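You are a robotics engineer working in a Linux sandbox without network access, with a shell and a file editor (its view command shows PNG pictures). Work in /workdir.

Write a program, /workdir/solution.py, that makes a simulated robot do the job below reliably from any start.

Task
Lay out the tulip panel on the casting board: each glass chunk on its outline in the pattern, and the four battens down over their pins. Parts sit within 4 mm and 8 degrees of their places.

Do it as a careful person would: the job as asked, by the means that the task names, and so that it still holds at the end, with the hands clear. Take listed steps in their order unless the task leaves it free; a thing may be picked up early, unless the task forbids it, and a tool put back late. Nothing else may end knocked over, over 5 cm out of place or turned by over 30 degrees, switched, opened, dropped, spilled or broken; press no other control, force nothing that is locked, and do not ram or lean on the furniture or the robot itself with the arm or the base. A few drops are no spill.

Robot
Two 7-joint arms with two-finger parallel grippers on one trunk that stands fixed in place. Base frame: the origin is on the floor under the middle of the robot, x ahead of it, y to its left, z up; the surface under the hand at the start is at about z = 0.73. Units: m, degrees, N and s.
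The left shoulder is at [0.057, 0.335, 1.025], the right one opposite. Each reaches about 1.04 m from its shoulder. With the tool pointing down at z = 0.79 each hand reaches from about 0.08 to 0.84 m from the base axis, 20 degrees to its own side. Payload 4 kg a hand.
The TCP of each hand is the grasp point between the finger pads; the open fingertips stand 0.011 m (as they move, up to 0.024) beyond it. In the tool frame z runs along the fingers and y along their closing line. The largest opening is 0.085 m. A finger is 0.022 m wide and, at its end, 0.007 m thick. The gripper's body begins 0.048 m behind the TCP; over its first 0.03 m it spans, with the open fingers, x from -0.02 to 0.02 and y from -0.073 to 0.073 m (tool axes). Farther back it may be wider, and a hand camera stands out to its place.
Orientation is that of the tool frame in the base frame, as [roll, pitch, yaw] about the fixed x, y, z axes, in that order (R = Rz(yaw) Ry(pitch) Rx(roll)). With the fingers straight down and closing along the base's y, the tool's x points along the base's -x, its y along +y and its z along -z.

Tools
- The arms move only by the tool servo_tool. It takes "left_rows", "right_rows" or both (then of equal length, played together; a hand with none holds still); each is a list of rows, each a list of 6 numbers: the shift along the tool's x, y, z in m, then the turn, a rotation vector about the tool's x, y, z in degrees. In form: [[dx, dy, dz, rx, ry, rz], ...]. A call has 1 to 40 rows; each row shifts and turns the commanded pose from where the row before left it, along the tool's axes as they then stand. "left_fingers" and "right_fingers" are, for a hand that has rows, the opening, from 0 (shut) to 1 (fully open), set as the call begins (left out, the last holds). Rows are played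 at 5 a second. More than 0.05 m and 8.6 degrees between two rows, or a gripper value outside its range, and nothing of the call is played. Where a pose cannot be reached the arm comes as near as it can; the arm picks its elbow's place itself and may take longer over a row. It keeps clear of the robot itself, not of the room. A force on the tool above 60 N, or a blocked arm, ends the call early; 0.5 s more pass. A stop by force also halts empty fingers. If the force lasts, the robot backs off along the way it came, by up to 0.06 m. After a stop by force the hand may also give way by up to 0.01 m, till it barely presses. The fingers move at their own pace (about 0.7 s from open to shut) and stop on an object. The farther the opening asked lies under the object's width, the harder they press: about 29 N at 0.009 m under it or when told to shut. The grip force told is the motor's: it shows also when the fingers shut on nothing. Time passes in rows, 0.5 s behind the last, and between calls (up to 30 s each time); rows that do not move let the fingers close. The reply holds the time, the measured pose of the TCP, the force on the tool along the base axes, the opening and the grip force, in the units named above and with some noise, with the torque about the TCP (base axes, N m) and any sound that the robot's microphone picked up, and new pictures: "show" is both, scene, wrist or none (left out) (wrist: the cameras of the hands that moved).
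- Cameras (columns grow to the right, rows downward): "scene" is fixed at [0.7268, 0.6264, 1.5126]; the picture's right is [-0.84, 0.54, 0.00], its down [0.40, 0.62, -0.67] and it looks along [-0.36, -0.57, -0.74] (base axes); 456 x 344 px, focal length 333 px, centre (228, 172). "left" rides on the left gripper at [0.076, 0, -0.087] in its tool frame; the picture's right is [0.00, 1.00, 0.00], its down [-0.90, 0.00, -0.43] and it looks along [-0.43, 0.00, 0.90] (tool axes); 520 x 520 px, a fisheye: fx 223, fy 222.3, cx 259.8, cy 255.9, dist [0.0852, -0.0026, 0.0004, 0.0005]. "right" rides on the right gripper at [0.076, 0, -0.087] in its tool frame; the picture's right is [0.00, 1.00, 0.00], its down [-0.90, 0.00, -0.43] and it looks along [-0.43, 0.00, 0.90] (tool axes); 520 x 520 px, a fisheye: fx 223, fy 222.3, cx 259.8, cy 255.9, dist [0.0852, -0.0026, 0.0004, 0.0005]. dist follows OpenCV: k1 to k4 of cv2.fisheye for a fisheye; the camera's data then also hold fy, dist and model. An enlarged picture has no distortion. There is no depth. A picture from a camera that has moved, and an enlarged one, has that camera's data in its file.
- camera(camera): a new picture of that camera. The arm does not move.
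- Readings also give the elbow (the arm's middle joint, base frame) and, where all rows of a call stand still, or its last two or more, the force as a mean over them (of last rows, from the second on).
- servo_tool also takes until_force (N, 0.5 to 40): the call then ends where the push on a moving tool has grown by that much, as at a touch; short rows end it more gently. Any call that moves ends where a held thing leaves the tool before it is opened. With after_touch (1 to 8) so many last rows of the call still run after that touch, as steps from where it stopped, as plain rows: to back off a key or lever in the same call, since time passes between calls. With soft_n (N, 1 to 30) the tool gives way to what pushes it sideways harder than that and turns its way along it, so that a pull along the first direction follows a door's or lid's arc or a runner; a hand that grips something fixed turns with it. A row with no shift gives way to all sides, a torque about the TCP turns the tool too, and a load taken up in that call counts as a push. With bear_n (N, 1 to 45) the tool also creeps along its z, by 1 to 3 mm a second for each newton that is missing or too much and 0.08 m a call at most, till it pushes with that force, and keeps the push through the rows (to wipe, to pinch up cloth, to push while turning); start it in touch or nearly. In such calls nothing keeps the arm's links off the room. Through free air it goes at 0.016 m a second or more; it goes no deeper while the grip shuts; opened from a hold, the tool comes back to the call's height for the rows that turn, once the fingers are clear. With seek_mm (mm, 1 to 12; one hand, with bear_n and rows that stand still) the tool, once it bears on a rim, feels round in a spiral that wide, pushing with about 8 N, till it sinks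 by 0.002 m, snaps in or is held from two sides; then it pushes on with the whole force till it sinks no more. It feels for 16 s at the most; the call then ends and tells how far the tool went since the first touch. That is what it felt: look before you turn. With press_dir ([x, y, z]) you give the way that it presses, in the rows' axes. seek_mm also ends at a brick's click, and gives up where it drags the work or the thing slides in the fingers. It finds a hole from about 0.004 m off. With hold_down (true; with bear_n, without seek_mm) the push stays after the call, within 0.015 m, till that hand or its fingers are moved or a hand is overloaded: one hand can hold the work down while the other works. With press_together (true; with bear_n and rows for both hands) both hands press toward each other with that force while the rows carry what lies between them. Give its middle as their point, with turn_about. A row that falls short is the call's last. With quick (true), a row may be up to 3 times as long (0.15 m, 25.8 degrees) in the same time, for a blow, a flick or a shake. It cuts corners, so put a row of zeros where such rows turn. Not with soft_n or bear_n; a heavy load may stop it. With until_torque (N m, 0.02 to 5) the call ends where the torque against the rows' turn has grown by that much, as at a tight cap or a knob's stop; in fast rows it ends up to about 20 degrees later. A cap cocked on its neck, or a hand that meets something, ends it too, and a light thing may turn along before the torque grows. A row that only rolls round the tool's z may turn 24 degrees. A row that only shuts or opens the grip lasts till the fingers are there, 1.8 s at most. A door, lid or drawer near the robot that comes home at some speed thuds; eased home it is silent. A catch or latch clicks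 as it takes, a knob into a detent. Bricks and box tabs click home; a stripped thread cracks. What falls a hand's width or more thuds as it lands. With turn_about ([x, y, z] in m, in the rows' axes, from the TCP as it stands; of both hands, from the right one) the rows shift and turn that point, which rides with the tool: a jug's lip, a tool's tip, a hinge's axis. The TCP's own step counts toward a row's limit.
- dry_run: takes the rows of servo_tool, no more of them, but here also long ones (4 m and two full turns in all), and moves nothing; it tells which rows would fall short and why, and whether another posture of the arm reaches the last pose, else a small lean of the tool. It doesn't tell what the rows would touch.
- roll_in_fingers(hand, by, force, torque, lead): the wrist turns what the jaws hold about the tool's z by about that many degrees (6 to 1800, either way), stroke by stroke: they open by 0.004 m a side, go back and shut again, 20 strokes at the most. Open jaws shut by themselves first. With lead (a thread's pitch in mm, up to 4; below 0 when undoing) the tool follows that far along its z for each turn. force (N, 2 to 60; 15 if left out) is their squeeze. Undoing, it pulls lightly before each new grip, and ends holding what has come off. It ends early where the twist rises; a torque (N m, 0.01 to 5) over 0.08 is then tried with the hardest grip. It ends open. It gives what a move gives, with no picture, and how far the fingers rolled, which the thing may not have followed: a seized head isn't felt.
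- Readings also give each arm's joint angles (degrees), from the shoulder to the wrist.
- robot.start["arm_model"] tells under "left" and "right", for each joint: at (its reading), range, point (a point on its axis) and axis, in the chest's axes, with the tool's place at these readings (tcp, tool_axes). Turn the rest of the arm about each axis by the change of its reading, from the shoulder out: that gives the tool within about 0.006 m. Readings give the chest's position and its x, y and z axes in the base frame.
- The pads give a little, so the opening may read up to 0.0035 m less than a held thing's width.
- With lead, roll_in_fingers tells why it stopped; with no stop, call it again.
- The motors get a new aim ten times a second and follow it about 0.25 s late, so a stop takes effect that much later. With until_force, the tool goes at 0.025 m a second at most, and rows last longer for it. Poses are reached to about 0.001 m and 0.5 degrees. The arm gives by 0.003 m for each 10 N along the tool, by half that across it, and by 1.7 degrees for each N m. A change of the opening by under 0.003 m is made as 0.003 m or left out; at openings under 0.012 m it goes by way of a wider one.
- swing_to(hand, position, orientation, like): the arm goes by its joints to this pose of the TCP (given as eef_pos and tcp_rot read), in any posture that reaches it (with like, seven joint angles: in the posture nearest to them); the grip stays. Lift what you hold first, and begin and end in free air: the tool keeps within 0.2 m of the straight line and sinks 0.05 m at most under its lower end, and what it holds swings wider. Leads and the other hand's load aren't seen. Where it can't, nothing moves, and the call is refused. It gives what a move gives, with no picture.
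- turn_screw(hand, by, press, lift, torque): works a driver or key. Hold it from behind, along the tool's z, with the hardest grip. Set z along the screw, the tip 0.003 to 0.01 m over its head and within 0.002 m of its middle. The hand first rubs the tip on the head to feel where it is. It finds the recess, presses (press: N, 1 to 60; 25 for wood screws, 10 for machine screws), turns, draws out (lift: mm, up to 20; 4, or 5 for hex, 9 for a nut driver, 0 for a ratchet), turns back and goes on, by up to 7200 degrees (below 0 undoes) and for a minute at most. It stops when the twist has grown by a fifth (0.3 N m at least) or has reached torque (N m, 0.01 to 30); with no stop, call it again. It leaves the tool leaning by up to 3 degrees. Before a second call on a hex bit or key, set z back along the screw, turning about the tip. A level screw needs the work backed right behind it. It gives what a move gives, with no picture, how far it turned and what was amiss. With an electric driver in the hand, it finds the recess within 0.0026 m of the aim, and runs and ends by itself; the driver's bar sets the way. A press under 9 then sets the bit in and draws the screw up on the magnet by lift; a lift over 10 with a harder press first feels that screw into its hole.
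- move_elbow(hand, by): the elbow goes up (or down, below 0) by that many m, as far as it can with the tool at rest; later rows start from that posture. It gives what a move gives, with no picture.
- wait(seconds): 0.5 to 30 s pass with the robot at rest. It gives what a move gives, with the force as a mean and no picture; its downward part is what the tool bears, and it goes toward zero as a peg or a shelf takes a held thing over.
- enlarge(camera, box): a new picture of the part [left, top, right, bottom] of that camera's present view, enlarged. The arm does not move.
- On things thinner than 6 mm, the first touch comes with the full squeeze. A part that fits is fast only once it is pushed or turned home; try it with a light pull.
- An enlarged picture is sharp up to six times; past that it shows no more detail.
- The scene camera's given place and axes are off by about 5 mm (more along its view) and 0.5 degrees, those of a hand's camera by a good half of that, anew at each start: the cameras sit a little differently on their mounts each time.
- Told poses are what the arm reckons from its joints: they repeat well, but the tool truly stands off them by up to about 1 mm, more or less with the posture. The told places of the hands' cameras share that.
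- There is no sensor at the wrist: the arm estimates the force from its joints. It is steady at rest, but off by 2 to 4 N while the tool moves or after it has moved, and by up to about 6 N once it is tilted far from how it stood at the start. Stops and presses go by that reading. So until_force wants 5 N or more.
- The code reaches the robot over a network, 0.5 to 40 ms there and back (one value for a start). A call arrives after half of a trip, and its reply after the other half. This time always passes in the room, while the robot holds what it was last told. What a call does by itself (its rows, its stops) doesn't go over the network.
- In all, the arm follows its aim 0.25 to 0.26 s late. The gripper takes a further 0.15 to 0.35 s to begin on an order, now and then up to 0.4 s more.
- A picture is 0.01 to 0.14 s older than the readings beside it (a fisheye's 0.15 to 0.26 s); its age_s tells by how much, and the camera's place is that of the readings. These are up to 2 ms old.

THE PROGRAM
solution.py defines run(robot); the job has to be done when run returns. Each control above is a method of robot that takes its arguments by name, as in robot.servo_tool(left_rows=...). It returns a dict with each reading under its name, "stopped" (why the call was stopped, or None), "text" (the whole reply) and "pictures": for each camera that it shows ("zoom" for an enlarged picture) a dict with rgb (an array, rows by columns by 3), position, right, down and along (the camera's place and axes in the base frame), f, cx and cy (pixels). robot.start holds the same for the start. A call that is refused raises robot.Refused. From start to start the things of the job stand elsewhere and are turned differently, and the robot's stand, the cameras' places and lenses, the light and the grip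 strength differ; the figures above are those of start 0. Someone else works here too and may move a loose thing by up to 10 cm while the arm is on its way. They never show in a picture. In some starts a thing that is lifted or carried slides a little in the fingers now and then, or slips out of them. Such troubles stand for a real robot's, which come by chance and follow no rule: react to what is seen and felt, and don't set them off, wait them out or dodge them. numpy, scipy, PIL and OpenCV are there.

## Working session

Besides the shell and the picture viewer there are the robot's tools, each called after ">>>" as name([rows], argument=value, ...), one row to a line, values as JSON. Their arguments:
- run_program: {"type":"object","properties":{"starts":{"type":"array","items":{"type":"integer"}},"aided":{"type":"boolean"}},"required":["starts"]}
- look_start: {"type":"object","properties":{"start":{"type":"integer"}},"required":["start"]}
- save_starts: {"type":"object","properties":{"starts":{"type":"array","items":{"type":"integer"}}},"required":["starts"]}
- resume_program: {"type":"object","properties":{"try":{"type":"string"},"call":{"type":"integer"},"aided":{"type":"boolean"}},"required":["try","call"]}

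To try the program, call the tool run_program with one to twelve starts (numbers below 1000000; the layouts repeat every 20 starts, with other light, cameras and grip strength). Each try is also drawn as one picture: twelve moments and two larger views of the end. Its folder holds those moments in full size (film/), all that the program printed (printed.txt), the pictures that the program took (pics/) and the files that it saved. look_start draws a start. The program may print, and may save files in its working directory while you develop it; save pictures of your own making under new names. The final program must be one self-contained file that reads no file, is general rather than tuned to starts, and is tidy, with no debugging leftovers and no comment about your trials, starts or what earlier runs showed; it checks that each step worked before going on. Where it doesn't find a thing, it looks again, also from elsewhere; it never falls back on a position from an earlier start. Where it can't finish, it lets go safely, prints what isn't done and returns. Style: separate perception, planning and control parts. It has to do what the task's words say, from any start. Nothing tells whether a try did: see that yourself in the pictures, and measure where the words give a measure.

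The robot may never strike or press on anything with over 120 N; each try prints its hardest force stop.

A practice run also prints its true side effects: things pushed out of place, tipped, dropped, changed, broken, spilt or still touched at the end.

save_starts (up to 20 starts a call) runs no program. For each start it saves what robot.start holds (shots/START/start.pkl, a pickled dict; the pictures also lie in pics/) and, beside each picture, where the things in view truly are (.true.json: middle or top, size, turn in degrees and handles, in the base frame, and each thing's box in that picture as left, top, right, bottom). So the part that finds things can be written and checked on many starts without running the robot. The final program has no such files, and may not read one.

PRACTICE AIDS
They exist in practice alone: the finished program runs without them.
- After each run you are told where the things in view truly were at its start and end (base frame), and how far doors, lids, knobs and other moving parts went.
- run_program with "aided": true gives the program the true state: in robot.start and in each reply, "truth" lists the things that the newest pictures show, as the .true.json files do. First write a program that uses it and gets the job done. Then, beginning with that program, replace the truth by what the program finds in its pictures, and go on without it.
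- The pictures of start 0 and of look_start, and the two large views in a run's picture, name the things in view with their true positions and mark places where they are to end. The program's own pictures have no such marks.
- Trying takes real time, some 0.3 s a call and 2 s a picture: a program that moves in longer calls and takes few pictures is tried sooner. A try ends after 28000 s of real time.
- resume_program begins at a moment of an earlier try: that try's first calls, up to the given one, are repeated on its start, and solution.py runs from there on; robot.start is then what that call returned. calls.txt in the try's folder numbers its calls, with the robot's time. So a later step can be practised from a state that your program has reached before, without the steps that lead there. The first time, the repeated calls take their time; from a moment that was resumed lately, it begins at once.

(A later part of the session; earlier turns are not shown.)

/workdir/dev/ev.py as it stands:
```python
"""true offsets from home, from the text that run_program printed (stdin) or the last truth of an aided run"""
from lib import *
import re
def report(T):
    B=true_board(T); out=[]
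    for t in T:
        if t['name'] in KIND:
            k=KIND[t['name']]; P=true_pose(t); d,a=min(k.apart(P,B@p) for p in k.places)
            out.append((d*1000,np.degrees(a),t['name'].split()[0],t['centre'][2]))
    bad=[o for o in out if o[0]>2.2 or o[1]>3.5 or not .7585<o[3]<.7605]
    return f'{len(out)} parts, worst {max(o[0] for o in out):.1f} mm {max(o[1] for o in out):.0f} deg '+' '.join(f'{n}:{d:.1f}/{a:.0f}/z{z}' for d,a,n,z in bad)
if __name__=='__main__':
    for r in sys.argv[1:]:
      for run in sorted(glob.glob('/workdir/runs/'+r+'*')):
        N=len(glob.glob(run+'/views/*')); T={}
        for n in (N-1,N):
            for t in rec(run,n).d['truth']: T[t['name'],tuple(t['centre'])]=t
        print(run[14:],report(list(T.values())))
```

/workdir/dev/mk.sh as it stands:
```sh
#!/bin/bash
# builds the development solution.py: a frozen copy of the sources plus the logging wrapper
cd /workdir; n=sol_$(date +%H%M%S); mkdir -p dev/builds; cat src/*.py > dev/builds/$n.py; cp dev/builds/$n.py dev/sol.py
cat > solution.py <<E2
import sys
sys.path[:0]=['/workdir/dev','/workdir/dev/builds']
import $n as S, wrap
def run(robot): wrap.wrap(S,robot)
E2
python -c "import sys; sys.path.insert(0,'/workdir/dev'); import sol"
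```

>>> run_program(starts=[100,101,102,103,104,105,106,107])

```text
start 100: the program ran to its end; ended at 993 s after 386 calls; force stops 0; side effects: none; picture: runs/028_start100/film.png
truly, at the start (base frame, m): casting board middle [0.429, -0.07, 0.747], turned -94.0 degrees; long batten middle [0.427, -0.271, 0.752], turned 178.0 degrees; long batten middle [0.424, -0.371, 0.752], turned 178.0 degrees; short batten middle [0.425, -0.321, 0.752], turned 178.0 degrees; short batten middle [0.436, -0.44, 0.752], turned -3.0 degrees; red glass chunk middle [0.317, 0.274, 0.751], turned 83.0 degrees; pink glass chunk middle [0.587, 0.384, 0.746], turned -127.0 degrees; orange glass chunk middle [0.318, 0.145, 0.751], turned -79.0 degrees; cream glass chunk middle [0.317, 0.21, 0.751], turned -96.0 degrees; green glass chunk middle [0.416, 0.28, 0.751], turned 37.0 degrees; teal glass chunk middle [0.527, 0.245, 0.751], turned -34.0 degrees; yellow glass chunk middle [0.446, 0.195, 0.751], turned -83.0 degrees; blue glass chunk middle [0.528, 0.148, 0.751], turned -98.0 degrees; brown glass chunk middle [0.389, 0.174, 0.751], turned 90.0 degrees; purple glass chunk middle [0.321, 0.39, 0.748], turned -116.0 degrees; felt board middle [0.422, 0.243, 0.735], turned -89.0 degrees
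truly, at the end (base frame, m): casting board middle [0.429, -0.07, 0.747], turned -94.0 degrees; long batten middle [0.332, -0.063, 0.76], turned -94.0 degrees; long batten middle [0.526, -0.077, 0.76], turned -94.0 degrees; short batten middle [0.42, -0.192, 0.76], turned 175.0 degrees; short batten middle [0.437, 0.052, 0.76], turned -4.0 degrees; red glass chunk middle [0.475, -0.073, 0.759], turned -94.0 degrees; pink glass chunk middle [0.476, -0.029, 0.759], turned -94.0 degrees; orange glass chunk middle [0.47, -0.118, 0.759], turned -94.0 degrees; cream glass chunk middle [0.388, -0.066, 0.759], turned -94.0 degrees; green glass chunk middle [0.409, -0.007, 0.759], turned -94.0 degrees; teal glass chunk middle [0.406, -0.127, 0.759], turned -94.0 degrees; yellow glass chunk middle [0.482, -0.163, 0.759], turned -94.0 degrees; blue glass chunk middle [0.48, 0.014, 0.759], turned -94.0 degrees; brown glass chunk middle [0.367, 0.0, 0.759], turned -94.0 degrees; purple glass chunk middle [0.361, -0.131, 0.759], turned -94.0 degrees; batten board middle [0.424, -0.346, 0.735], turned -92.0 degrees
The panel is laid out.

start 101: the program ran to its end; ended at 808 s after 328 calls; force stops 0; side effects: none; picture: runs/028_start101/film.png
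truly, at the start (base frame, m): casting board middle [0.491, -0.004, 0.747], turned -89.0 degrees; long batten middle [0.488, -0.212, 0.752], turned -178.0 degrees; long batten middle [0.492, -0.312, 0.752], turned -178.0 degrees; short batten middle [0.397, -0.266, 0.752], turned 11.0 degrees; short batten middle [0.487, -0.38, 0.752], turned -164.0 degrees; red glass chunk middle [0.378, 0.328, 0.751], turned 82.0 degrees; pink glass chunk middle [0.579, 0.382, 0.751], turned 120.0 degrees; orange glass chunk middle [0.378, 0.198, 0.751], turned -80.0 degrees; cream glass chunk middle [0.439, 0.25, 0.751], turned 91.0 degrees; green glass chunk middle [0.468, 0.393, 0.751], turned 71.0 degrees; teal glass chunk middle [0.569, 0.273, 0.751], turned -165.0 degrees; yellow glass chunk middle [0.483, 0.295, 0.751], turned -78.0 degrees; blue glass chunk middle [0.588, 0.199, 0.751], turned -99.0 degrees; brown glass chunk middle [0.483, 0.199, 0.751], turned -174.0 degrees; purple glass chunk middle [0.378, 0.392, 0.751], turned 5.0 degrees; batten board middle [0.491, -0.287, 0.735], turned -88.0 degrees
truly, at the end (base frame, m): casting board middle [0.491, -0.004, 0.747], turned -89.0 degrees; long batten middle [0.589, -0.001, 0.76], turned -89.0 degrees; long batten middle [0.394, -0.005, 0.76], turned -89.0 degrees; short batten middle [0.49, 0.119, 0.76], turned 1.0 degrees; short batten middle [0.494, -0.125, 0.76], turned -179.0 degrees; red glass chunk middle [0.537, -0.003, 0.759], turned -89.0 degrees; pink glass chunk middle [0.537, 0.041, 0.759], turned -89.0 degrees; orange glass chunk middle [0.537, -0.046, 0.759], turned -89.0 degrees; cream glass chunk middle [0.452, -0.004, 0.759], turned -89.0 degrees; green glass chunk middle [0.467, 0.059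, 0.759], turned -89.0 degrees; teal glass chunk middle [0.474, -0.062, 0.759], turned -89.0 degrees; yellow glass chunk middle [0.553, -0.09, 0.759], turned -89.0 degrees; blue glass chunk middle [0.536, 0.084, 0.759], turned -89.0 degrees; brown glass chunk middle [0.424, 0.06, 0.759], turned -89.0 degrees; purple glass chunk middle [0.429, -0.068, 0.759], turned -89.0 degrees; felt board middle [0.483, 0.295, 0.735], turned -90.0 degrees
The panel is laid out.

start 102: the program ran to its end; ended at 799 s after 324 calls; force stops 0; side effects: none; picture: runs/028_start102/film.png
truly, at the start (base frame, m): casting board middle [0.494, -0.063, 0.747], turned -84.0 degrees; long batten middle [0.514, -0.271, 0.752], turned -179.0 degrees; long batten middle [0.516, -0.371, 0.752], turned -179.0 degrees; short batten middle [0.515, -0.321, 0.752], turned -179.0 degrees; short batten middle [0.539, -0.456, 0.75], turned -162.0 degrees; red glass chunk middle [0.356, 0.282, 0.751], turned 83.0 degrees; pink glass chunk middle [0.59, 0.385, 0.751], turned 75.0 degrees; orange glass chunk middle [0.376, 0.148, 0.751], turned 111.0 degrees; cream glass chunk middle [0.357, 0.218, 0.751], turned -96.0 degrees; green glass chunk middle [0.445, 0.345, 0.751], turned -82.0 degrees; teal glass chunk middle [0.556, 0.272, 0.751], turned 132.0 degrees; yellow glass chunk middle [0.47, 0.207, 0.751], turned 178.0 degrees; blue glass chunk middle [0.554, 0.146, 0.751], turned -163.0 degrees; brown glass chunk middle [0.463, 0.155, 0.751], turned -173.0 degrees; purple glass chunk middle [0.361, 0.382, 0.751], turned -79.0 degrees; felt board middle [0.462, 0.251, 0.735], turned -89.0 degrees
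truly, at the end (base frame, m): casting board middle [0.494, -0.063, 0.747], turned -84.0 degrees; long batten middle [0.59, -0.053, 0.76], turned 96.0 degrees; long batten middle [0.397, -0.074, 0.76], turned 96.0 degrees; short batten middle [0.507, -0.185, 0.76], turned -174.0 degrees; short batten middle [0.481, 0.058, 0.76], turned -174.0 degrees; red glass chunk middle [0.539, -0.058, 0.759], turned -84.0 degrees; pink glass chunk middle [0.533, -0.014, 0.759], turned -84.0 degrees; orange glass chunk middle [0.543, -0.101, 0.759], turned -83.0 degrees; cream glass chunk middle [0.453, -0.066, 0.759], turned -84.0 degrees; green glass chunk middle [0.464, -0.004, 0.759], turned -83.0 degrees; teal glass chunk middle [0.483, -0.123, 0.759], turned -84.0 degrees; yellow glass chunk middle [0.563, -0.143, 0.759], turned -174.0 degrees; blue glass chunk middle [0.53, 0.028, 0.759], turned -84.0 degrees; brown glass chunk middle [0.421, -0.006, 0.759], turned -83.0 degrees; purple glass chunk middle [0.438, -0.135, 0.759], turned -84.0 degrees; batten board middle [0.515, -0.346, 0.735], turned -89.0 degrees
The panel is laid out.

start 103: the program ran to its end; ended at 969 s after 378 calls; force stops 0; side effects: none; picture: runs/028_start103/film.png
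truly, at the start (base frame, m): casting board middle [0.408, 0.029, 0.747], turned -177.0 degrees; long batten middle [0.423, -0.171, 0.752], turned 171.0 degrees; long batten middle [0.407, -0.269, 0.752], turned 171.0 degrees; short batten middle [0.415, -0.22, 0.752], turned 171.0 degrees; short batten middle [0.399, -0.319, 0.752], turned 171.0 degrees; red glass chunk middle [0.278, 0.378, 0.751], turned 82.0 degrees; pink glass chunk middle [0.475, 0.511, 0.743], turned 173.0 degrees; orange glass chunk middle [0.287, 0.253, 0.751], turned 125.0 degrees; cream glass chunk middle [0.278, 0.313, 0.751], turned -97.0 degrees; green glass chunk middle [0.374, 0.438, 0.751], turned 17.0 degrees; teal glass chunk middle [0.488, 0.345, 0.751], turned -35.0 degrees; yellow glass chunk middle [0.398, 0.354, 0.751], turned 17.0 degrees; blue glass chunk middle [0.488, 0.249, 0.751], turned -99.0 degrees; brown glass chunk middle [0.402, 0.273, 0.751], turned -121.0 degrees; purple glass chunk middle [0.281, 0.474, 0.751], turned -55.0 degrees; felt board middle [0.383, 0.345, 0.735], turned -90.0 degrees
truly, at the end (base frame, m): casting board middle [0.408, 0.029, 0.747], turned -177.0 degrees; long batten middle [0.404, 0.126, 0.76], turned -177.0 degrees; long batten middle [0.413, -0.068, 0.76], turned -177.0 degrees; short batten middle [0.285, 0.023, 0.76], turned -87.0 degrees; short batten middle [0.53, 0.035, 0.76], turned 93.0 degrees; red glass chunk middle [0.41, -0.016, 0.759], turned -177.0 degrees; pink glass chunk middle [0.455, -0.012, 0.759], turned -177.0 degrees; orange glass chunk middle [0.366, -0.018, 0.759], turned -177.0 degrees; cream glass chunk middle [0.405, 0.069, 0.759], turned -177.0 degrees; green glass chunk middle [0.469, 0.056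, 0.759], turned -177.0 degrees; teal glass chunk middle [0.349, 0.044, 0.759], turned -177.0 degrees; yellow glass chunk middle [0.324, -0.035, 0.759], turned 3.0 degrees; blue glass chunk middle [0.498, -0.012, 0.759], turned -177.0 degrees; brown glass chunk middle [0.47, 0.099, 0.759], turned -177.0 degrees; purple glass chunk middle [0.34, 0.088, 0.759], turned -177.0 degrees; felt board middle [0.383, 0.345, 0.735], turned -90.0 degrees
The panel is laid out.

start 104: the program ran to its end; ended at 1018 s after 395 calls; force stops 0; side effects: none; picture: runs/028_start104/film.png
truly, at the start (base frame, m): casting board middle [0.451, -0.12, 0.747], turned -95.0 degrees; long batten middle [0.487, -0.318, 0.752], turned -179.0 degrees; long batten middle [0.503, -0.444, 0.752], turned -180.0 degrees; short batten middle [0.489, -0.368, 0.752], turned -179.0 degrees; short batten middle [0.442, -0.522, 0.74], turned 10.0 degrees; red glass chunk middle [0.378, 0.228, 0.751], turned 82.0 degrees; pink glass chunk middle [0.651, 0.285, 0.749], turned -141.0 degrees; orange glass chunk middle [0.377, 0.078, 0.751], turned 104.0 degrees; cream glass chunk middle [0.378, 0.163, 0.751], turned -97.0 degrees; green glass chunk middle [0.541, 0.322, 0.751], turned -48.0 degrees; teal glass chunk middle [0.566, 0.176, 0.751], turned 178.0 degrees; yellow glass chunk middle [0.483, 0.195, 0.751], turned -78.0 degrees; blue glass chunk middle [0.588, 0.099, 0.751], turned -99.0 degrees; brown glass chunk middle [0.471, 0.117, 0.751], turned 43.0 degrees; purple glass chunk middle [0.326, 0.315, 0.751], turned 47.0 degrees; felt board middle [0.483, 0.195, 0.735], turned -90.0 degrees
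truly, at the end (base frame, m): casting board middle [0.451, -0.12, 0.747], turned -95.0 degrees; long batten middle [0.354, -0.11, 0.76], turned -95.0 degrees; long batten middle [0.547, -0.129, 0.76], turned -95.0 degrees; short batten middle [0.44, -0.241, 0.76], turned 174.0 degrees; short batten middle [0.462, 0.001, 0.76], turned 175.0 degrees; red glass chunk middle [0.497, -0.124, 0.759], turned -96.0 degrees; pink glass chunk middle [0.502, -0.081, 0.759], turned -95.0 degrees; orange glass chunk middle [0.493, -0.168, 0.759], turned -95.0 degrees; cream glass chunk middle [0.412, -0.115, 0.759], turned -96.0 degrees; green glass chunk middle [0.435, -0.056, 0.759], turned -96.0 degrees; teal glass chunk middle [0.429, -0.176, 0.759], turned -95.0 degrees; yellow glass chunk middle [0.503, -0.212, 0.759], turned -96.0 degrees; blue glass chunk middle [0.506, -0.037, 0.759], turned -95.0 degrees; brown glass chunk middle [0.392, -0.049, 0.759], turned -96.0 degrees; purple glass chunk middle [0.382, -0.179, 0.759], turned -95.0 degrees; batten board middle [0.489, -0.393, 0.735], turned -89.0 degrees
Trouble: the left hand did not get hold of the red chunk.
The panel is laid out.

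start 105: the program ran to its end; ended at 1002 s after 403 calls; force stops 0; side effects: none; picture: runs/028_start105/film.png
truly, at the start (base frame, m): casting board middle [0.425, -0.089, 0.747], turned -172.0 degrees; long batten middle [0.433, -0.27, 0.752], turned -180.0 degrees; long batten middle [0.433, -0.37, 0.752], turned -180.0 degrees; short batten middle [0.433, -0.32, 0.752], turned -180.0 degrees; short batten middle [0.506, -0.458, 0.749], turned 16.0 degrees; red glass chunk middle [0.33, 0.264, 0.751], turned -61.0 degrees; pink glass chunk middle [0.548, 0.371, 0.751], turned -109.0 degrees; orange glass chunk middle [0.399, 0.089, 0.741], turned -92.0 degrees; cream glass chunk middle [0.36, 0.204, 0.751], turned -81.0 degrees; green glass chunk middle [0.388, 0.336, 0.751], turned 178.0 degrees; teal glass chunk middle [0.51, 0.229, 0.751], turned -28.0 degrees; yellow glass chunk middle [0.433, 0.245, 0.751], turned -78.0 degrees; blue glass chunk middle [0.538, 0.149, 0.751], turned -99.0 degrees; brown glass chunk middle [0.433, 0.149, 0.751], turned -174.0 degrees; purple glass chunk middle [0.303, 0.399, 0.744], turned 174.0 degrees; felt board middle [0.433, 0.245, 0.735], turned -90.0 degrees
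truly, at the end (base frame, m): casting board middle [0.425, -0.089, 0.747], turned -172.0 degrees; long batten middle [0.437, -0.185, 0.76], turned -172.0 degrees; long batten middle [0.413, 0.006, 0.76], turned -172.0 degrees; short batten middle [0.304, -0.105, 0.76], turned 98.0 degrees; short batten middle [0.546, -0.073, 0.76], turned 98.0 degrees; red glass chunk middle [0.43, -0.133, 0.759], turned -173.0 degrees; pink glass chunk middle [0.475, -0.129, 0.759], turned -172.0 degrees; orange glass chunk middle [0.387, -0.141, 0.759], turned -173.0 degrees; cream glass chunk middle [0.419, -0.049, 0.759], turned -172.0 degrees; green glass chunk middle [0.482, -0.058, 0.759], turned -172.0 degrees; teal glass chunk middle [0.364, -0.08, 0.759], turned -173.0 degrees; yellow glass chunk middle [0.347, -0.16, 0.759], turned -83.0 degrees; blue glass chunk middle [0.517, -0.124, 0.759], turned -172.0 degrees; brown glass chunk middle [0.48, -0.015, 0.759], turned -172.0 degrees; purple glass chunk middle [0.351, -0.036, 0.759], turned -172.0 degrees; batten board middle [0.433, -0.345, 0.735], turned -90.0 degrees
Trouble: the right hand did not get hold of the orange chunk.
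The panel is laid out.

start 106: the program ran to its end; ended at 1721 s after 622 calls; force stops 0; side effects: none; picture: runs/028_start106/film.png
truly, at the start (base frame, m): casting board middle [0.49, -0.016, 0.747], turned -91.0 degrees; long batten middle [0.49, -0.209, 0.752], turned -180.0 degrees; long batten middle [0.521, -0.318, 0.752], turned -3.0 degrees; short batten middle [0.49, -0.259, 0.752], turned -180.0 degrees; short batten middle [0.442, -0.412, 0.742], turned 179.0 degrees; red glass chunk middle [0.378, 0.328, 0.751], turned 82.0 degrees; pink glass chunk middle [0.575, 0.415, 0.751], turned -173.0 degrees; orange glass chunk middle [0.378, 0.199, 0.751], turned -80.0 degrees; cream glass chunk middle [0.416, 0.249, 0.751], turned -86.0 degrees; green glass chunk middle [0.473, 0.403, 0.751], turned 35.0 degrees; teal glass chunk middle [0.575, 0.263, 0.751], turned -89.0 degrees; yellow glass chunk middle [0.494, 0.271, 0.751], turned 139.0 degrees; blue glass chunk middle [0.602, 0.177, 0.751], turned 73.0 degrees; brown glass chunk middle [0.483, 0.199, 0.751], turned -174.0 degrees; purple glass chunk middle [0.342, 0.444, 0.746], turned -28.0 degrees; felt board middle [0.483, 0.295, 0.735], turned -90.0 degrees
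truly, at the end (base frame, m): casting board middle [0.49, -0.016, 0.747], turned -91.0 degrees; long batten middle [0.393, -0.015, 0.76], turned -91.0 degrees; long batten middle [0.586, -0.018, 0.76], turned 89.0 degrees; short batten middle [0.492, 0.106, 0.76], turned -1.0 degrees; short batten middle [0.488, -0.139, 0.76], turned 178.0 degrees; red glass chunk middle [0.537, -0.017, 0.759], turned -91.0 degrees; pink glass chunk middle [0.537, 0.027, 0.759], turned -92.0 degrees; orange glass chunk middle [0.535, -0.061, 0.759], turned -91.0 degrees; cream glass chunk middle [0.45, -0.015, 0.759], turned -91.0 degrees; green glass chunk middle [0.468, 0.045, 0.759], turned -91.0 degrees; teal glass chunk middle [0.471, -0.075, 0.759], turned -91.0 degrees; yellow glass chunk middle [0.548, -0.106, 0.759], turned 134.0 degrees; blue glass chunk middle [0.538, 0.069, 0.759], turned -91.0 degrees; brown glass chunk middle [0.424, 0.049, 0.759], turned -91.0 degrees; purple glass chunk middle [0.425, -0.079, 0.759], turned -91.0 degrees; felt board middle [0.483, 0.295, 0.735], turned -90.0 degrees
Trouble: the green chunk slipped out of the fingers.
Trouble: the right hand did not get hold of the short batten.
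The panel is laid out.

start 107: the program ran to its end; ended at 918 s after 357 calls; force stops 0; side effects: none; picture: runs/028_start107/film.png
truly, at the start (base frame, m): casting board middle [0.535, -0.163, 0.747], turned -91.0 degrees; long batten middle [0.583, -0.362, 0.752], turned 180.0 degrees; long batten middle [0.583, -0.462, 0.752], turned 180.0 degrees; short batten middle [0.583, -0.412, 0.752], turned 180.0 degrees; short batten middle [0.583, -0.512, 0.752], turned 180.0 degrees; red glass chunk middle [0.43, 0.123, 0.751], turned -123.0 degrees; pink glass chunk middle [0.643, 0.262, 0.751], turned 34.0 degrees; orange glass chunk middle [0.445, 0.031, 0.751], turned 15.0 degrees; cream glass chunk middle [0.537, 0.175, 0.751], turned 88.0 degrees; green glass chunk middle [0.547, 0.263, 0.751], turned -24.0 degrees; teal glass chunk middle [0.645, 0.164, 0.751], turned 60.0 degrees; yellow glass chunk middle [0.537, 0.117, 0.751], turned 83.0 degrees; blue glass chunk middle [0.627, 0.032, 0.751], turned -45.0 degrees; brown glass chunk middle [0.533, 0.049, 0.751], turned -174.0 degrees; purple glass chunk middle [0.364, 0.257, 0.748], turned -68.0 degrees; batten board middle [0.583, -0.437, 0.735], turned -90.0 degrees
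truly, at the end (base frame, m): casting board middle [0.535, -0.163, 0.747], turned -91.0 degrees; long batten middle [0.437, -0.161, 0.76], turned -90.0 degrees; long batten middle [0.632, -0.163, 0.76], turned -91.0 degrees; short batten middle [0.534, -0.285, 0.76], turned 179.0 degrees; short batten middle [0.536, -0.04, 0.76], turned 180.0 degrees; red glass chunk middle [0.581, -0.163, 0.759], turned -90.0 degrees; pink glass chunk middle [0.58, -0.12, 0.759], turned -91.0 degrees; orange glass chunk middle [0.579, -0.206, 0.759], turned -91.0 degrees; cream glass chunk middle [0.494, -0.162, 0.759], turned -91.0 degrees; green glass chunk middle [0.512, -0.102, 0.759], turned -91.0 degrees; teal glass chunk middle [0.516, -0.221, 0.759], turned -90.0 degrees; yellow glass chunk middle [0.594, -0.251, 0.759], turned 89.0 degrees; blue glass chunk middle [0.583, -0.076, 0.759], turned -91.0 degrees; brown glass chunk middle [0.47, -0.097, 0.759], turned -91.0 degrees; purple glass chunk middle [0.47, -0.227, 0.759], turned -90.0 degrees; batten board middle [0.583, -0.437, 0.735], turned -90.0 degrees
Trouble: the left hand did not get hold of the cream chunk.
The panel is laid out.
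```

```bash
cd /workdir; ls runs/028_start106 runs/028_start106/film; ls runs/028_start106/pics | head -5; ls runs/028_start106/pics | wc -l; head -c 1500 runs/028_start106/printed.txt; echo; head -20 runs/028_start106/calls.txt; sed -n 1,60p dev/lib.py
```

```text
runs/028_start106:
calls.txt
film
film.png
pics
printed.txt
solution.py

runs/028_start106/film:
00_0s.png
01_50s.png
02_131s.png
03_206s.png
04_305s.png
05_428s.png
06_533s.png
07_744s.png
08_1035s.png
09_1284s.png
10_1507s.png
11_1721s.png
000_left.json
000_left.png
000_right.json
000_right.png
000_scene.json
482
Trouble: the green chunk slipped out of the fingers.
Trouble: the right hand did not get hold of the short batten.
The panel is laid out.

1 9.0 s servo_tool
2 10.9 s servo_tool
3 11.0 s enlarge
4 14.2 s servo_tool
5 14.2 s enlarge
6 17.4 s servo_tool
7 17.5 s enlarge
8 20.7 s servo_tool
9 20.7 s enlarge
10 23.8 s servo_tool
11 23.8 s enlarge
12 27.7 s servo_tool
13 27.8 s enlarge
14 31.7 s servo_tool
15 31.8 s enlarge
16 43.0 s servo_tool
17 47.1 s servo_tool
18 47.2 s enlarge
19 50.4 s servo_tool
20 50.5 s enlarge
import glob,types,pickle,json,sys,time
import numpy as np, cv2
np.set_printoptions(precision=2,suppress=True,linewidth=170)
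def source(): return ''.join(open(f).read() for f in sorted(glob.glob('/workdir/src/*.py')))
open('/workdir/dev/sol.py','w').write(source())
sys.path.insert(0,'/workdir/dev')
import sol as S
from scipy.spatial.transform import Rotation as Rot
def tool_of(r,h): return S.pose(r[h+'_eef_pos'],Rot.from_euler('xyz',r[h+'_tcp_rot'],degrees=True).as_rotvec())
def mkview(r,h,cam,key=None,rr=None):
    rr=rr or r
    return S.View(r['pictures'][key or h],cam,S.gripper(tool_of(rr,h),rr[h+'_grip_width'],[S.PALM]))
def truth(s):
    T={}
    for cam in ['scene','left','right']:
        for t in json.load(open(f'/workdir/shots/{s%20}/pics/000_{cam}.true.json'))['things']: T[(t['name'],tuple(t['centre']))]=t
    return list(T.values())
def grid(ims,cols):
    ims=list(ims)
    while len(ims)%cols: ims.append(np.zeros_like(ims[0]))
    return np.vstack([np.hstack(ims[i:i+cols]) for i in range(0,len(ims),cols)])
def save(name,im): cv2.imwrite('/workdir/view/'+name+'.png',np.ascontiguousarray(im[...,::-1]))
KIND={k.colour+' glass chunk':k for k in S.CHUNKS}; KIND.update({k.name:k for k in S.BATTENS})
def true_pose(t):
    k=KIND[t['name']]; o=k.solid.outline; mid=(o.min(0)+o.max(0))/2
    return S.pose(t['centre'],[0,0,np.radians(t['yaw'])])@S.pose([-mid[0],-mid[1],0])
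def true_board(T):
    t=[t for t in T if t['name']=='casting board'][0]
    return S.pose([*t['centre'][:2],0.748],[0,0,np.radians(t['yaw'])])
def load(run):
    L=pickle.load(open(run+'/views.pkl','rb'))
    for t,h,v in L: v.cache={}; v.hand=S.gripper(v.tool,v.opening,[S.PALM])
    return L,truth(int(run.split('start')[-1]))
SURV=sorted(glob.glob('/workdir/runs/00[89]_start*'))
def draw(im,v,solid,P,col=(255,255,255),k=1):
    for a,b,_,_ in solid.edges:
        p=v.project(S.carry(P,np.linspace(solid.corners[a],solid.corners[b],6)))
        cv2.polylines(im,[np.round((p+0.5)*k*16-8).astype(np.int32)],False,col,1,cv2.LINE_AA,4)
def loadcal(run):
    L,T=load(run); C=pickle.load(open('/workdir/dev/cal.pkl','rb'))
    for t,h,v in L: v.camera.mount,v.camera.white,v.board=C[run,h]
    return L,T,{h:C[run,h][2] for h in S.HANDS}
PAL={'red':(255,0,0),'orange':(255,140,0),'brown':(120,60,0),'yellow':(255,255,0),'green':(0,220,0),'teal':(0,220,220),'blue':(0,60,255),'purple':(160,0,255),'pink':(255,140,200),'cream':(255,255,255),'wood':(200,170,110)}
def matim(v):
    M=S.material_maps(v); return (sum(M[k][...,None]*np.array(c) for k,c in PAL.items()).clip(0,255)*(0.3+0.7*v.clear[...,None])).astype(np.uint8)
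BYNAME={k.name:k for k in S.CHUNKS+S.BATTENS}
def rec(run,n):
    """view n of a logged run, with its record"""
    import os
    d=pickle.load(open((run if '/' in run else glob.glob('/workdir/runs/'+run+'*')[0])+f'/views/{n:03}.pkl','rb'))
    v=S.View.__new__(S.View); v.__dict__.update(d['view']); v.rgb=cv2.imdecode(v.rgb,-1); v.camera=S.Camera(**v.camera); v.cache={}
    v.hand=S.gripper(d['tool'],d['width'],[S.PALM]); v.d=d
    v.covers=[(BYNAME[n].solid,P) for n,P in d['parts'] if P is not None]
    v.load=[(BYNAME[d['load'][0]].solid,d['tool']@S.inverse(d['load'][1]))] if d['load'] else []
    return v
def others(v,name): return [(BYNAME[n].solid,P) for n,P in v.d['parts'] if P is not None and n!=name]
def part_of(v,name): return [P for n,P in v.d['parts'] if n==name][0]
def crop(v,k,P,half=0.05,size=340,extra=(),mat=False,marks=True):
    c=v.project(P[None,:3,3])[0]; r=half/v.pixel_size(P[:3,3]); s=size/(2*r)
    M=np.array([[s,0,size/2-0.5-s*c[0]],[0,s,size/2-0.5-s*c[1]]])
```

View /workdir/runs/028_start106/film.png

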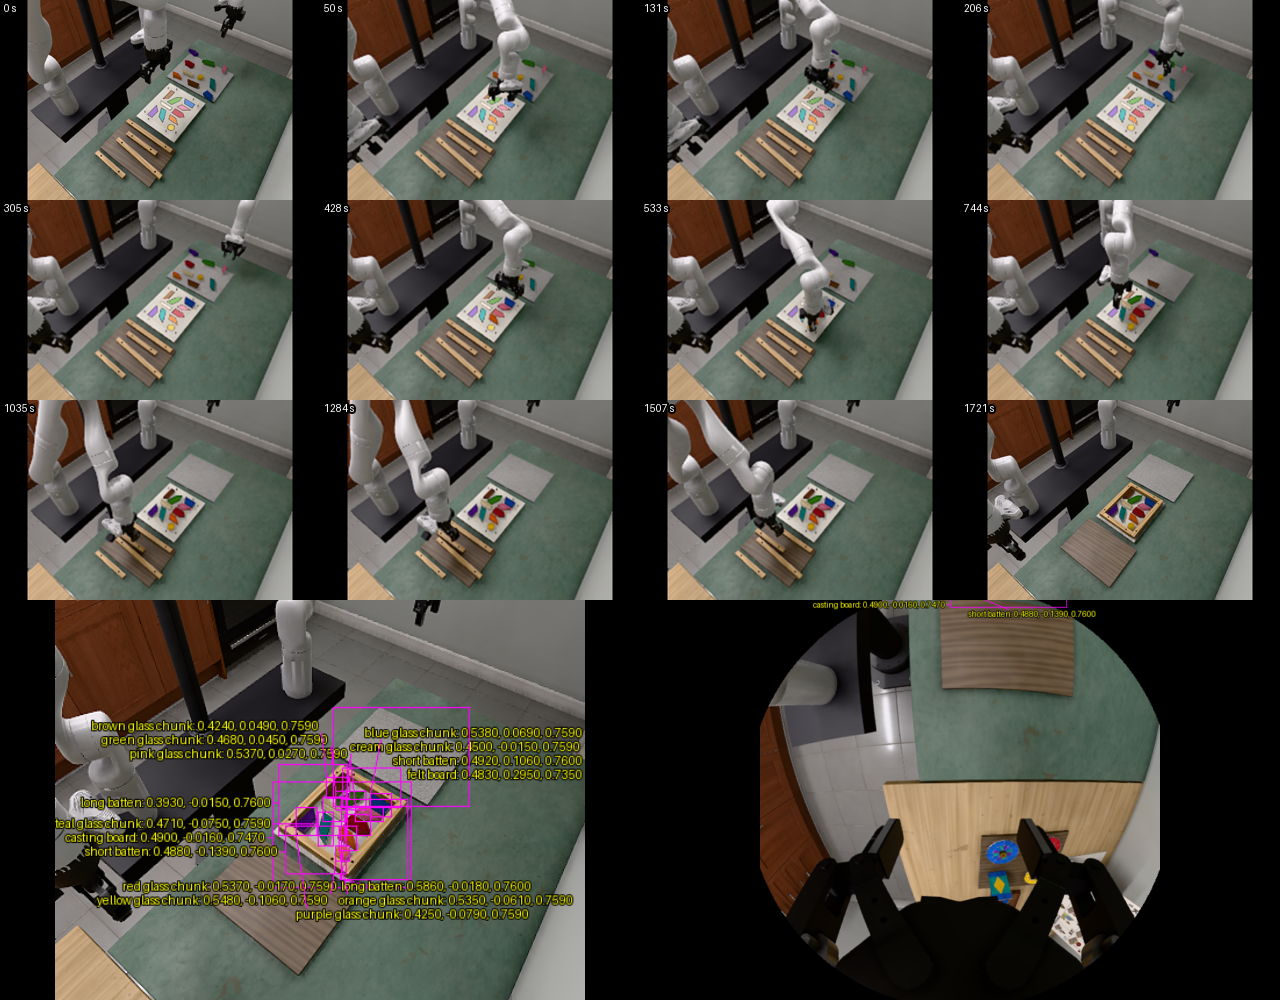

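```bash
cd /workdir/dev; cat > evt.py <<'E'
"""true offsets from compact end-truth lines: start | board | 2 long | 2 short | red pink orange cream green teal yellow blue brown purple (x y yaw in mm, deg)"""
from ev import *
NAMES=['casting board']+['long batten']*2+['short batten']*2+[c+' glass chunk' for c in 'red pink orange cream green teal yellow blue brown purple'.split()]
for l in sys.stdin:
    if not l.strip(): continue
    s,rest=l.split(':'); P=[list(map(float,p.split())) for p in rest.split(';')]; assert len(P)==15,(s,len(P))
    T=[dict(name=n,centre=[p[0]/1000,p[1]/1000,.760 if 'batten' in n else .759],yaw=p[2]) for n,p in zip(NAMES,P)]
    print(s,report(T))
E
cat > t028.txt <<'E'
100: 429 -70 -94;332 -63 -94;526 -77 -94;420 -192 175;437 52 -4;475 -73 -94;476 -29 -94;470 -118 -94;388 -66 -94;409 -7 -94;406 -127 -94;482 -163 -94;480 14 -94;367 0 -94;361 -131 -94
101: 491 -4 -89;589 -1 -89;394 -5 -89;490 119 1;494 -125 -179;537 -3 -89;537 41 -89;537 -46 -89;452 -4 -89;467 59 -89;474 -62 -89;553 -90 -89;536 84 -89;424 60 -89;429 -68 -89
102: 494 -63 -84;590 -53 96;397 -74 96;507 -185 -174;481 58 -174;539 -58 -84;533 -14 -84;543 -101 -83;453 -66 -84;464 -4 -83;483 -123 -84;563 -143 -174;530 28 -84;421 -6 -83;438 -135 -84
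103: 408 29 -177;404 126 -177;413 -68 -177;285 23 -87;530 35 93;410 -16 -177;455 -12 -177;366 -18 -177;405 69 -177;469 56 -177;349 44 -177;324 -35 3;498 -12 -177;470 99 -177;340 88 -177
104: 451 -120 -95;354 -110 -95;547 -129 -95;440 -241 174;462 1 175;497 -124 -96;502 -81 -95;493 -168 -95;412 -115 -96;435 -56 -96;429 -176 -95;503 -212 -96;506 -37 -95;392 -49 -96;382 -179 -95
105: 425 -89 -172;437 -185 -172;413 6 -172;304 -105 98;546 -73 98;430 -133 -173;475 -129 -172;387 -141 -173;419 -49 -172;482 -58 -172;364 -80 -173;347 -160 -83;517 -124 -172;480 -15 -172;351 -36 -172
106: 490 -16 -91;393 -15 -91;586 -18 89;492 106 -1;488 -139 178;537 -17 -91;537 27 -92;535 -61 -91;450 -15 -91;468 45 -91;471 -75 -91;548 -106 134;538 69 -91;424 49 -91;425 -79 -91
107: 535 -163 -91;437 -161 -90;632 -163 -91;534 -285 179;536 -40 180;581 -163 -90;580 -120 -91;579 -206 -91;494 -162 -91;512 -102 -91;516 -221 -90;594 -251 89;583 -76 -91;470 -97 -91;470 -227 -90
E
python evt.py < t028.txt; cd ..; ls runs/028_start106/pics | grep png | tr '\n' ' ' | cut -c1-4000; cat runs/028_start106/pics/$(ls runs/028_start106/pics | grep json | tail -1) | head -c 900
```

```text
100 14 parts, worst 1.3 mm 1 deg 
101 14 parts, worst 2.2 mm 0 deg green:2.2/0/z0.759
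102 14 parts, worst 1.4 mm 1 deg 
103 14 parts, worst 1.8 mm 0 deg 
104 14 parts, worst 2.5 mm 1 deg pink:2.5/0/z0.759 green:2.5/1/z0.759
105 14 parts, worst 1.8 mm 1 deg 
106 14 parts, worst 2.0 mm 1 deg 
107 14 parts, worst 1.8 mm 1 deg 
000_left.png 000_right.png 000_scene.png 004_zoom.png 007_zoom.png 009_zoom.png 012_zoom.png 014_zoom.png 017_zoom.png 019_zoom.png 023_zoom.png 026_zoom.png 028_zoom.png 031_zoom.png 033_zoom.png 036_zoom.png 038_zoom.png 041_zoom.png 043_zoom.png 046_zoom.png 048_zoom.png 051_zoom.png 053_zoom.png 055_zoom.png 058_zoom.png 061_zoom.png 063_zoom.png 065_zoom.png 068_zoom.png 070_zoom.png 074_zoom.png 076_zoom.png 079_zoom.png 082_zoom.png 085_zoom.png 087_zoom.png 090_zoom.png 092_zoom.png 095_zoom.png 097_zoom.png 099_zoom.png 102_zoom.png 104_zoom.png 106_zoom.png 109_zoom.png 112_left.png 115_left.png 121_zoom.png 124_zoom.png 126_zoom.png 128_zoom.png 131_zoom.png 134_left.png 137_left.png 143_zoom.png 145_zoom.png 147_zoom.png 150_zoom.png 156_zoom.png 158_zoom.png 161_zoom.png 163_zoom.png 165_zoom.png 168_left.png 172_left.png 177_zoom.png 179_zoom.png 182_zoom.png 184_zoom.png 192_zoom.png 194_zoom.png 196_zoom.png 198_zoom.png 200_zoom.png 204_left.png 207_left.png 213_zoom.png 215_zoom.png 217_zoom.png 219_zoom.png 221_zoom.png 224_zoom.png 226_zoom.png 229_left.png 232_left.png 238_zoom.png 240_zoom.png 242_zoom.png 244_zoom.png 246_zoom.png 249_zoom.png 251_zoom.png 253_zoom.png 255_zoom.png 258_left.png 261_left.png 267_zoom.png 269_zoom.png 271_zoom.png 273_zoom.png 275_zoom.png 279_left.png 282_zoom.png 284_zoom.png 286_zoom.png 288_zoom.png 290_zoom.png 292_zoom.png 296_left.png 299_left.png 304_zoom.png 306_zoom.png 308_zoom.png 310_zoom.png 313_zoom.png 315_zoom.png 317_zoom.png 323_left.png 328_zoom.png 331_zoom.png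 333_zoom.png 335_zoom.png 337_zoom.png 340_left.png 343_left.png 348_zoom.png 351_zoom.png 353_zoom.png 355_zoom.png 357_zoom.png 359_zoom.png 361_zoom.png 363_zoom.png 366_zoom.png 368_zoom.png 370_zoom.png 376_left.png 381_zoom.png 384_zoom.png 386_zoom.png 388_zoom.png 390_zoom.png 392_zoom.png 394_zoom.png 396_zoom.png 403_zoom.png 406_zoom.png 408_zoom.png 410_zoom.png 412_zoom.png 414_zoom.png 417_zoom.png 419_zoom.png 421_zoom.png 424_zoom.png 426_right.png 430_zoom.png 432_zoom.png 434_zoom.png 436_zoom.png 438_zoom.png 440_zoom.png 442_zoom.png 449_zoom.png 451_zoom.png 453_zoom.png 455_zoom.png 461_zoom.png 464_zoom.png 466_zoom.png 468_zoom.png 475_zoom.png 477_zoom.png 479_zoom.png 481_zoom.png 483_zoom.png 486_zoom.png 492_zoom.png 494_zoom.png 496_zoom.png 498_zoom.png 506_zoom.png 508_zoom.png 510_zoom.png 512_zoom.png 519_zoom.png 521_zoom.png 523_zoom.png 525_zoom.png 528_zoom.png 530_zoom.png 537_zoom.png 539_zoom.png 541_zoom.png 543_zoom.png 550_zoom.png 552_zoom.png 554_zoom.png 556_zoom.png 562_zoom.png 564_zoom.png 566_zoom.png 568_zoom.png 570_zoom.png 573_zoom.png 579_zoom.png 581_zoom.png 583_zoom.png 585_zoom.png 591_zoom.png 594_zoom.png 596_right.png 599_right.png 602_right.png 607_zoom.png 609_zoom.png 611_zoom.png 613_zoom.png 615_right.png 618_right.png 621_right.png 627_zoom.png 629_zoom.png 631_zoom.png 633_zoom.png 635_right.png 638_right.png 641_right.png 646_zoom.png 648_zoom.png 650_zoom.png 652_zoom.png 654_right.png 658_right.png 661_right.png 666_zoom.png 668_zoom.png 670_zoom.png 672_zoom.png 674_zoom.png 676_zoom.png 
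{"position": [0.4941, 0.0961, 0.9842], "right": [0.9998, -0.0202, 0.0035], "down": [-0.0197, -0.9035, 0.4282], "along": [-0.0055, -0.4282, -0.9037], "f": 329.2, "cx": 259.4, "cy": 259.6, "age_s": 0.221}
```

```bash
cd /workdir; cp solution.py dev/final_v4.py; dev/mk.sh; cat solution.py
```

```text
import sys
sys.path[:0]=['/workdir/dev','/workdir/dev/builds']
import sol_165844 as S, wrap
def run(robot): wrap.wrap(S,robot)
```

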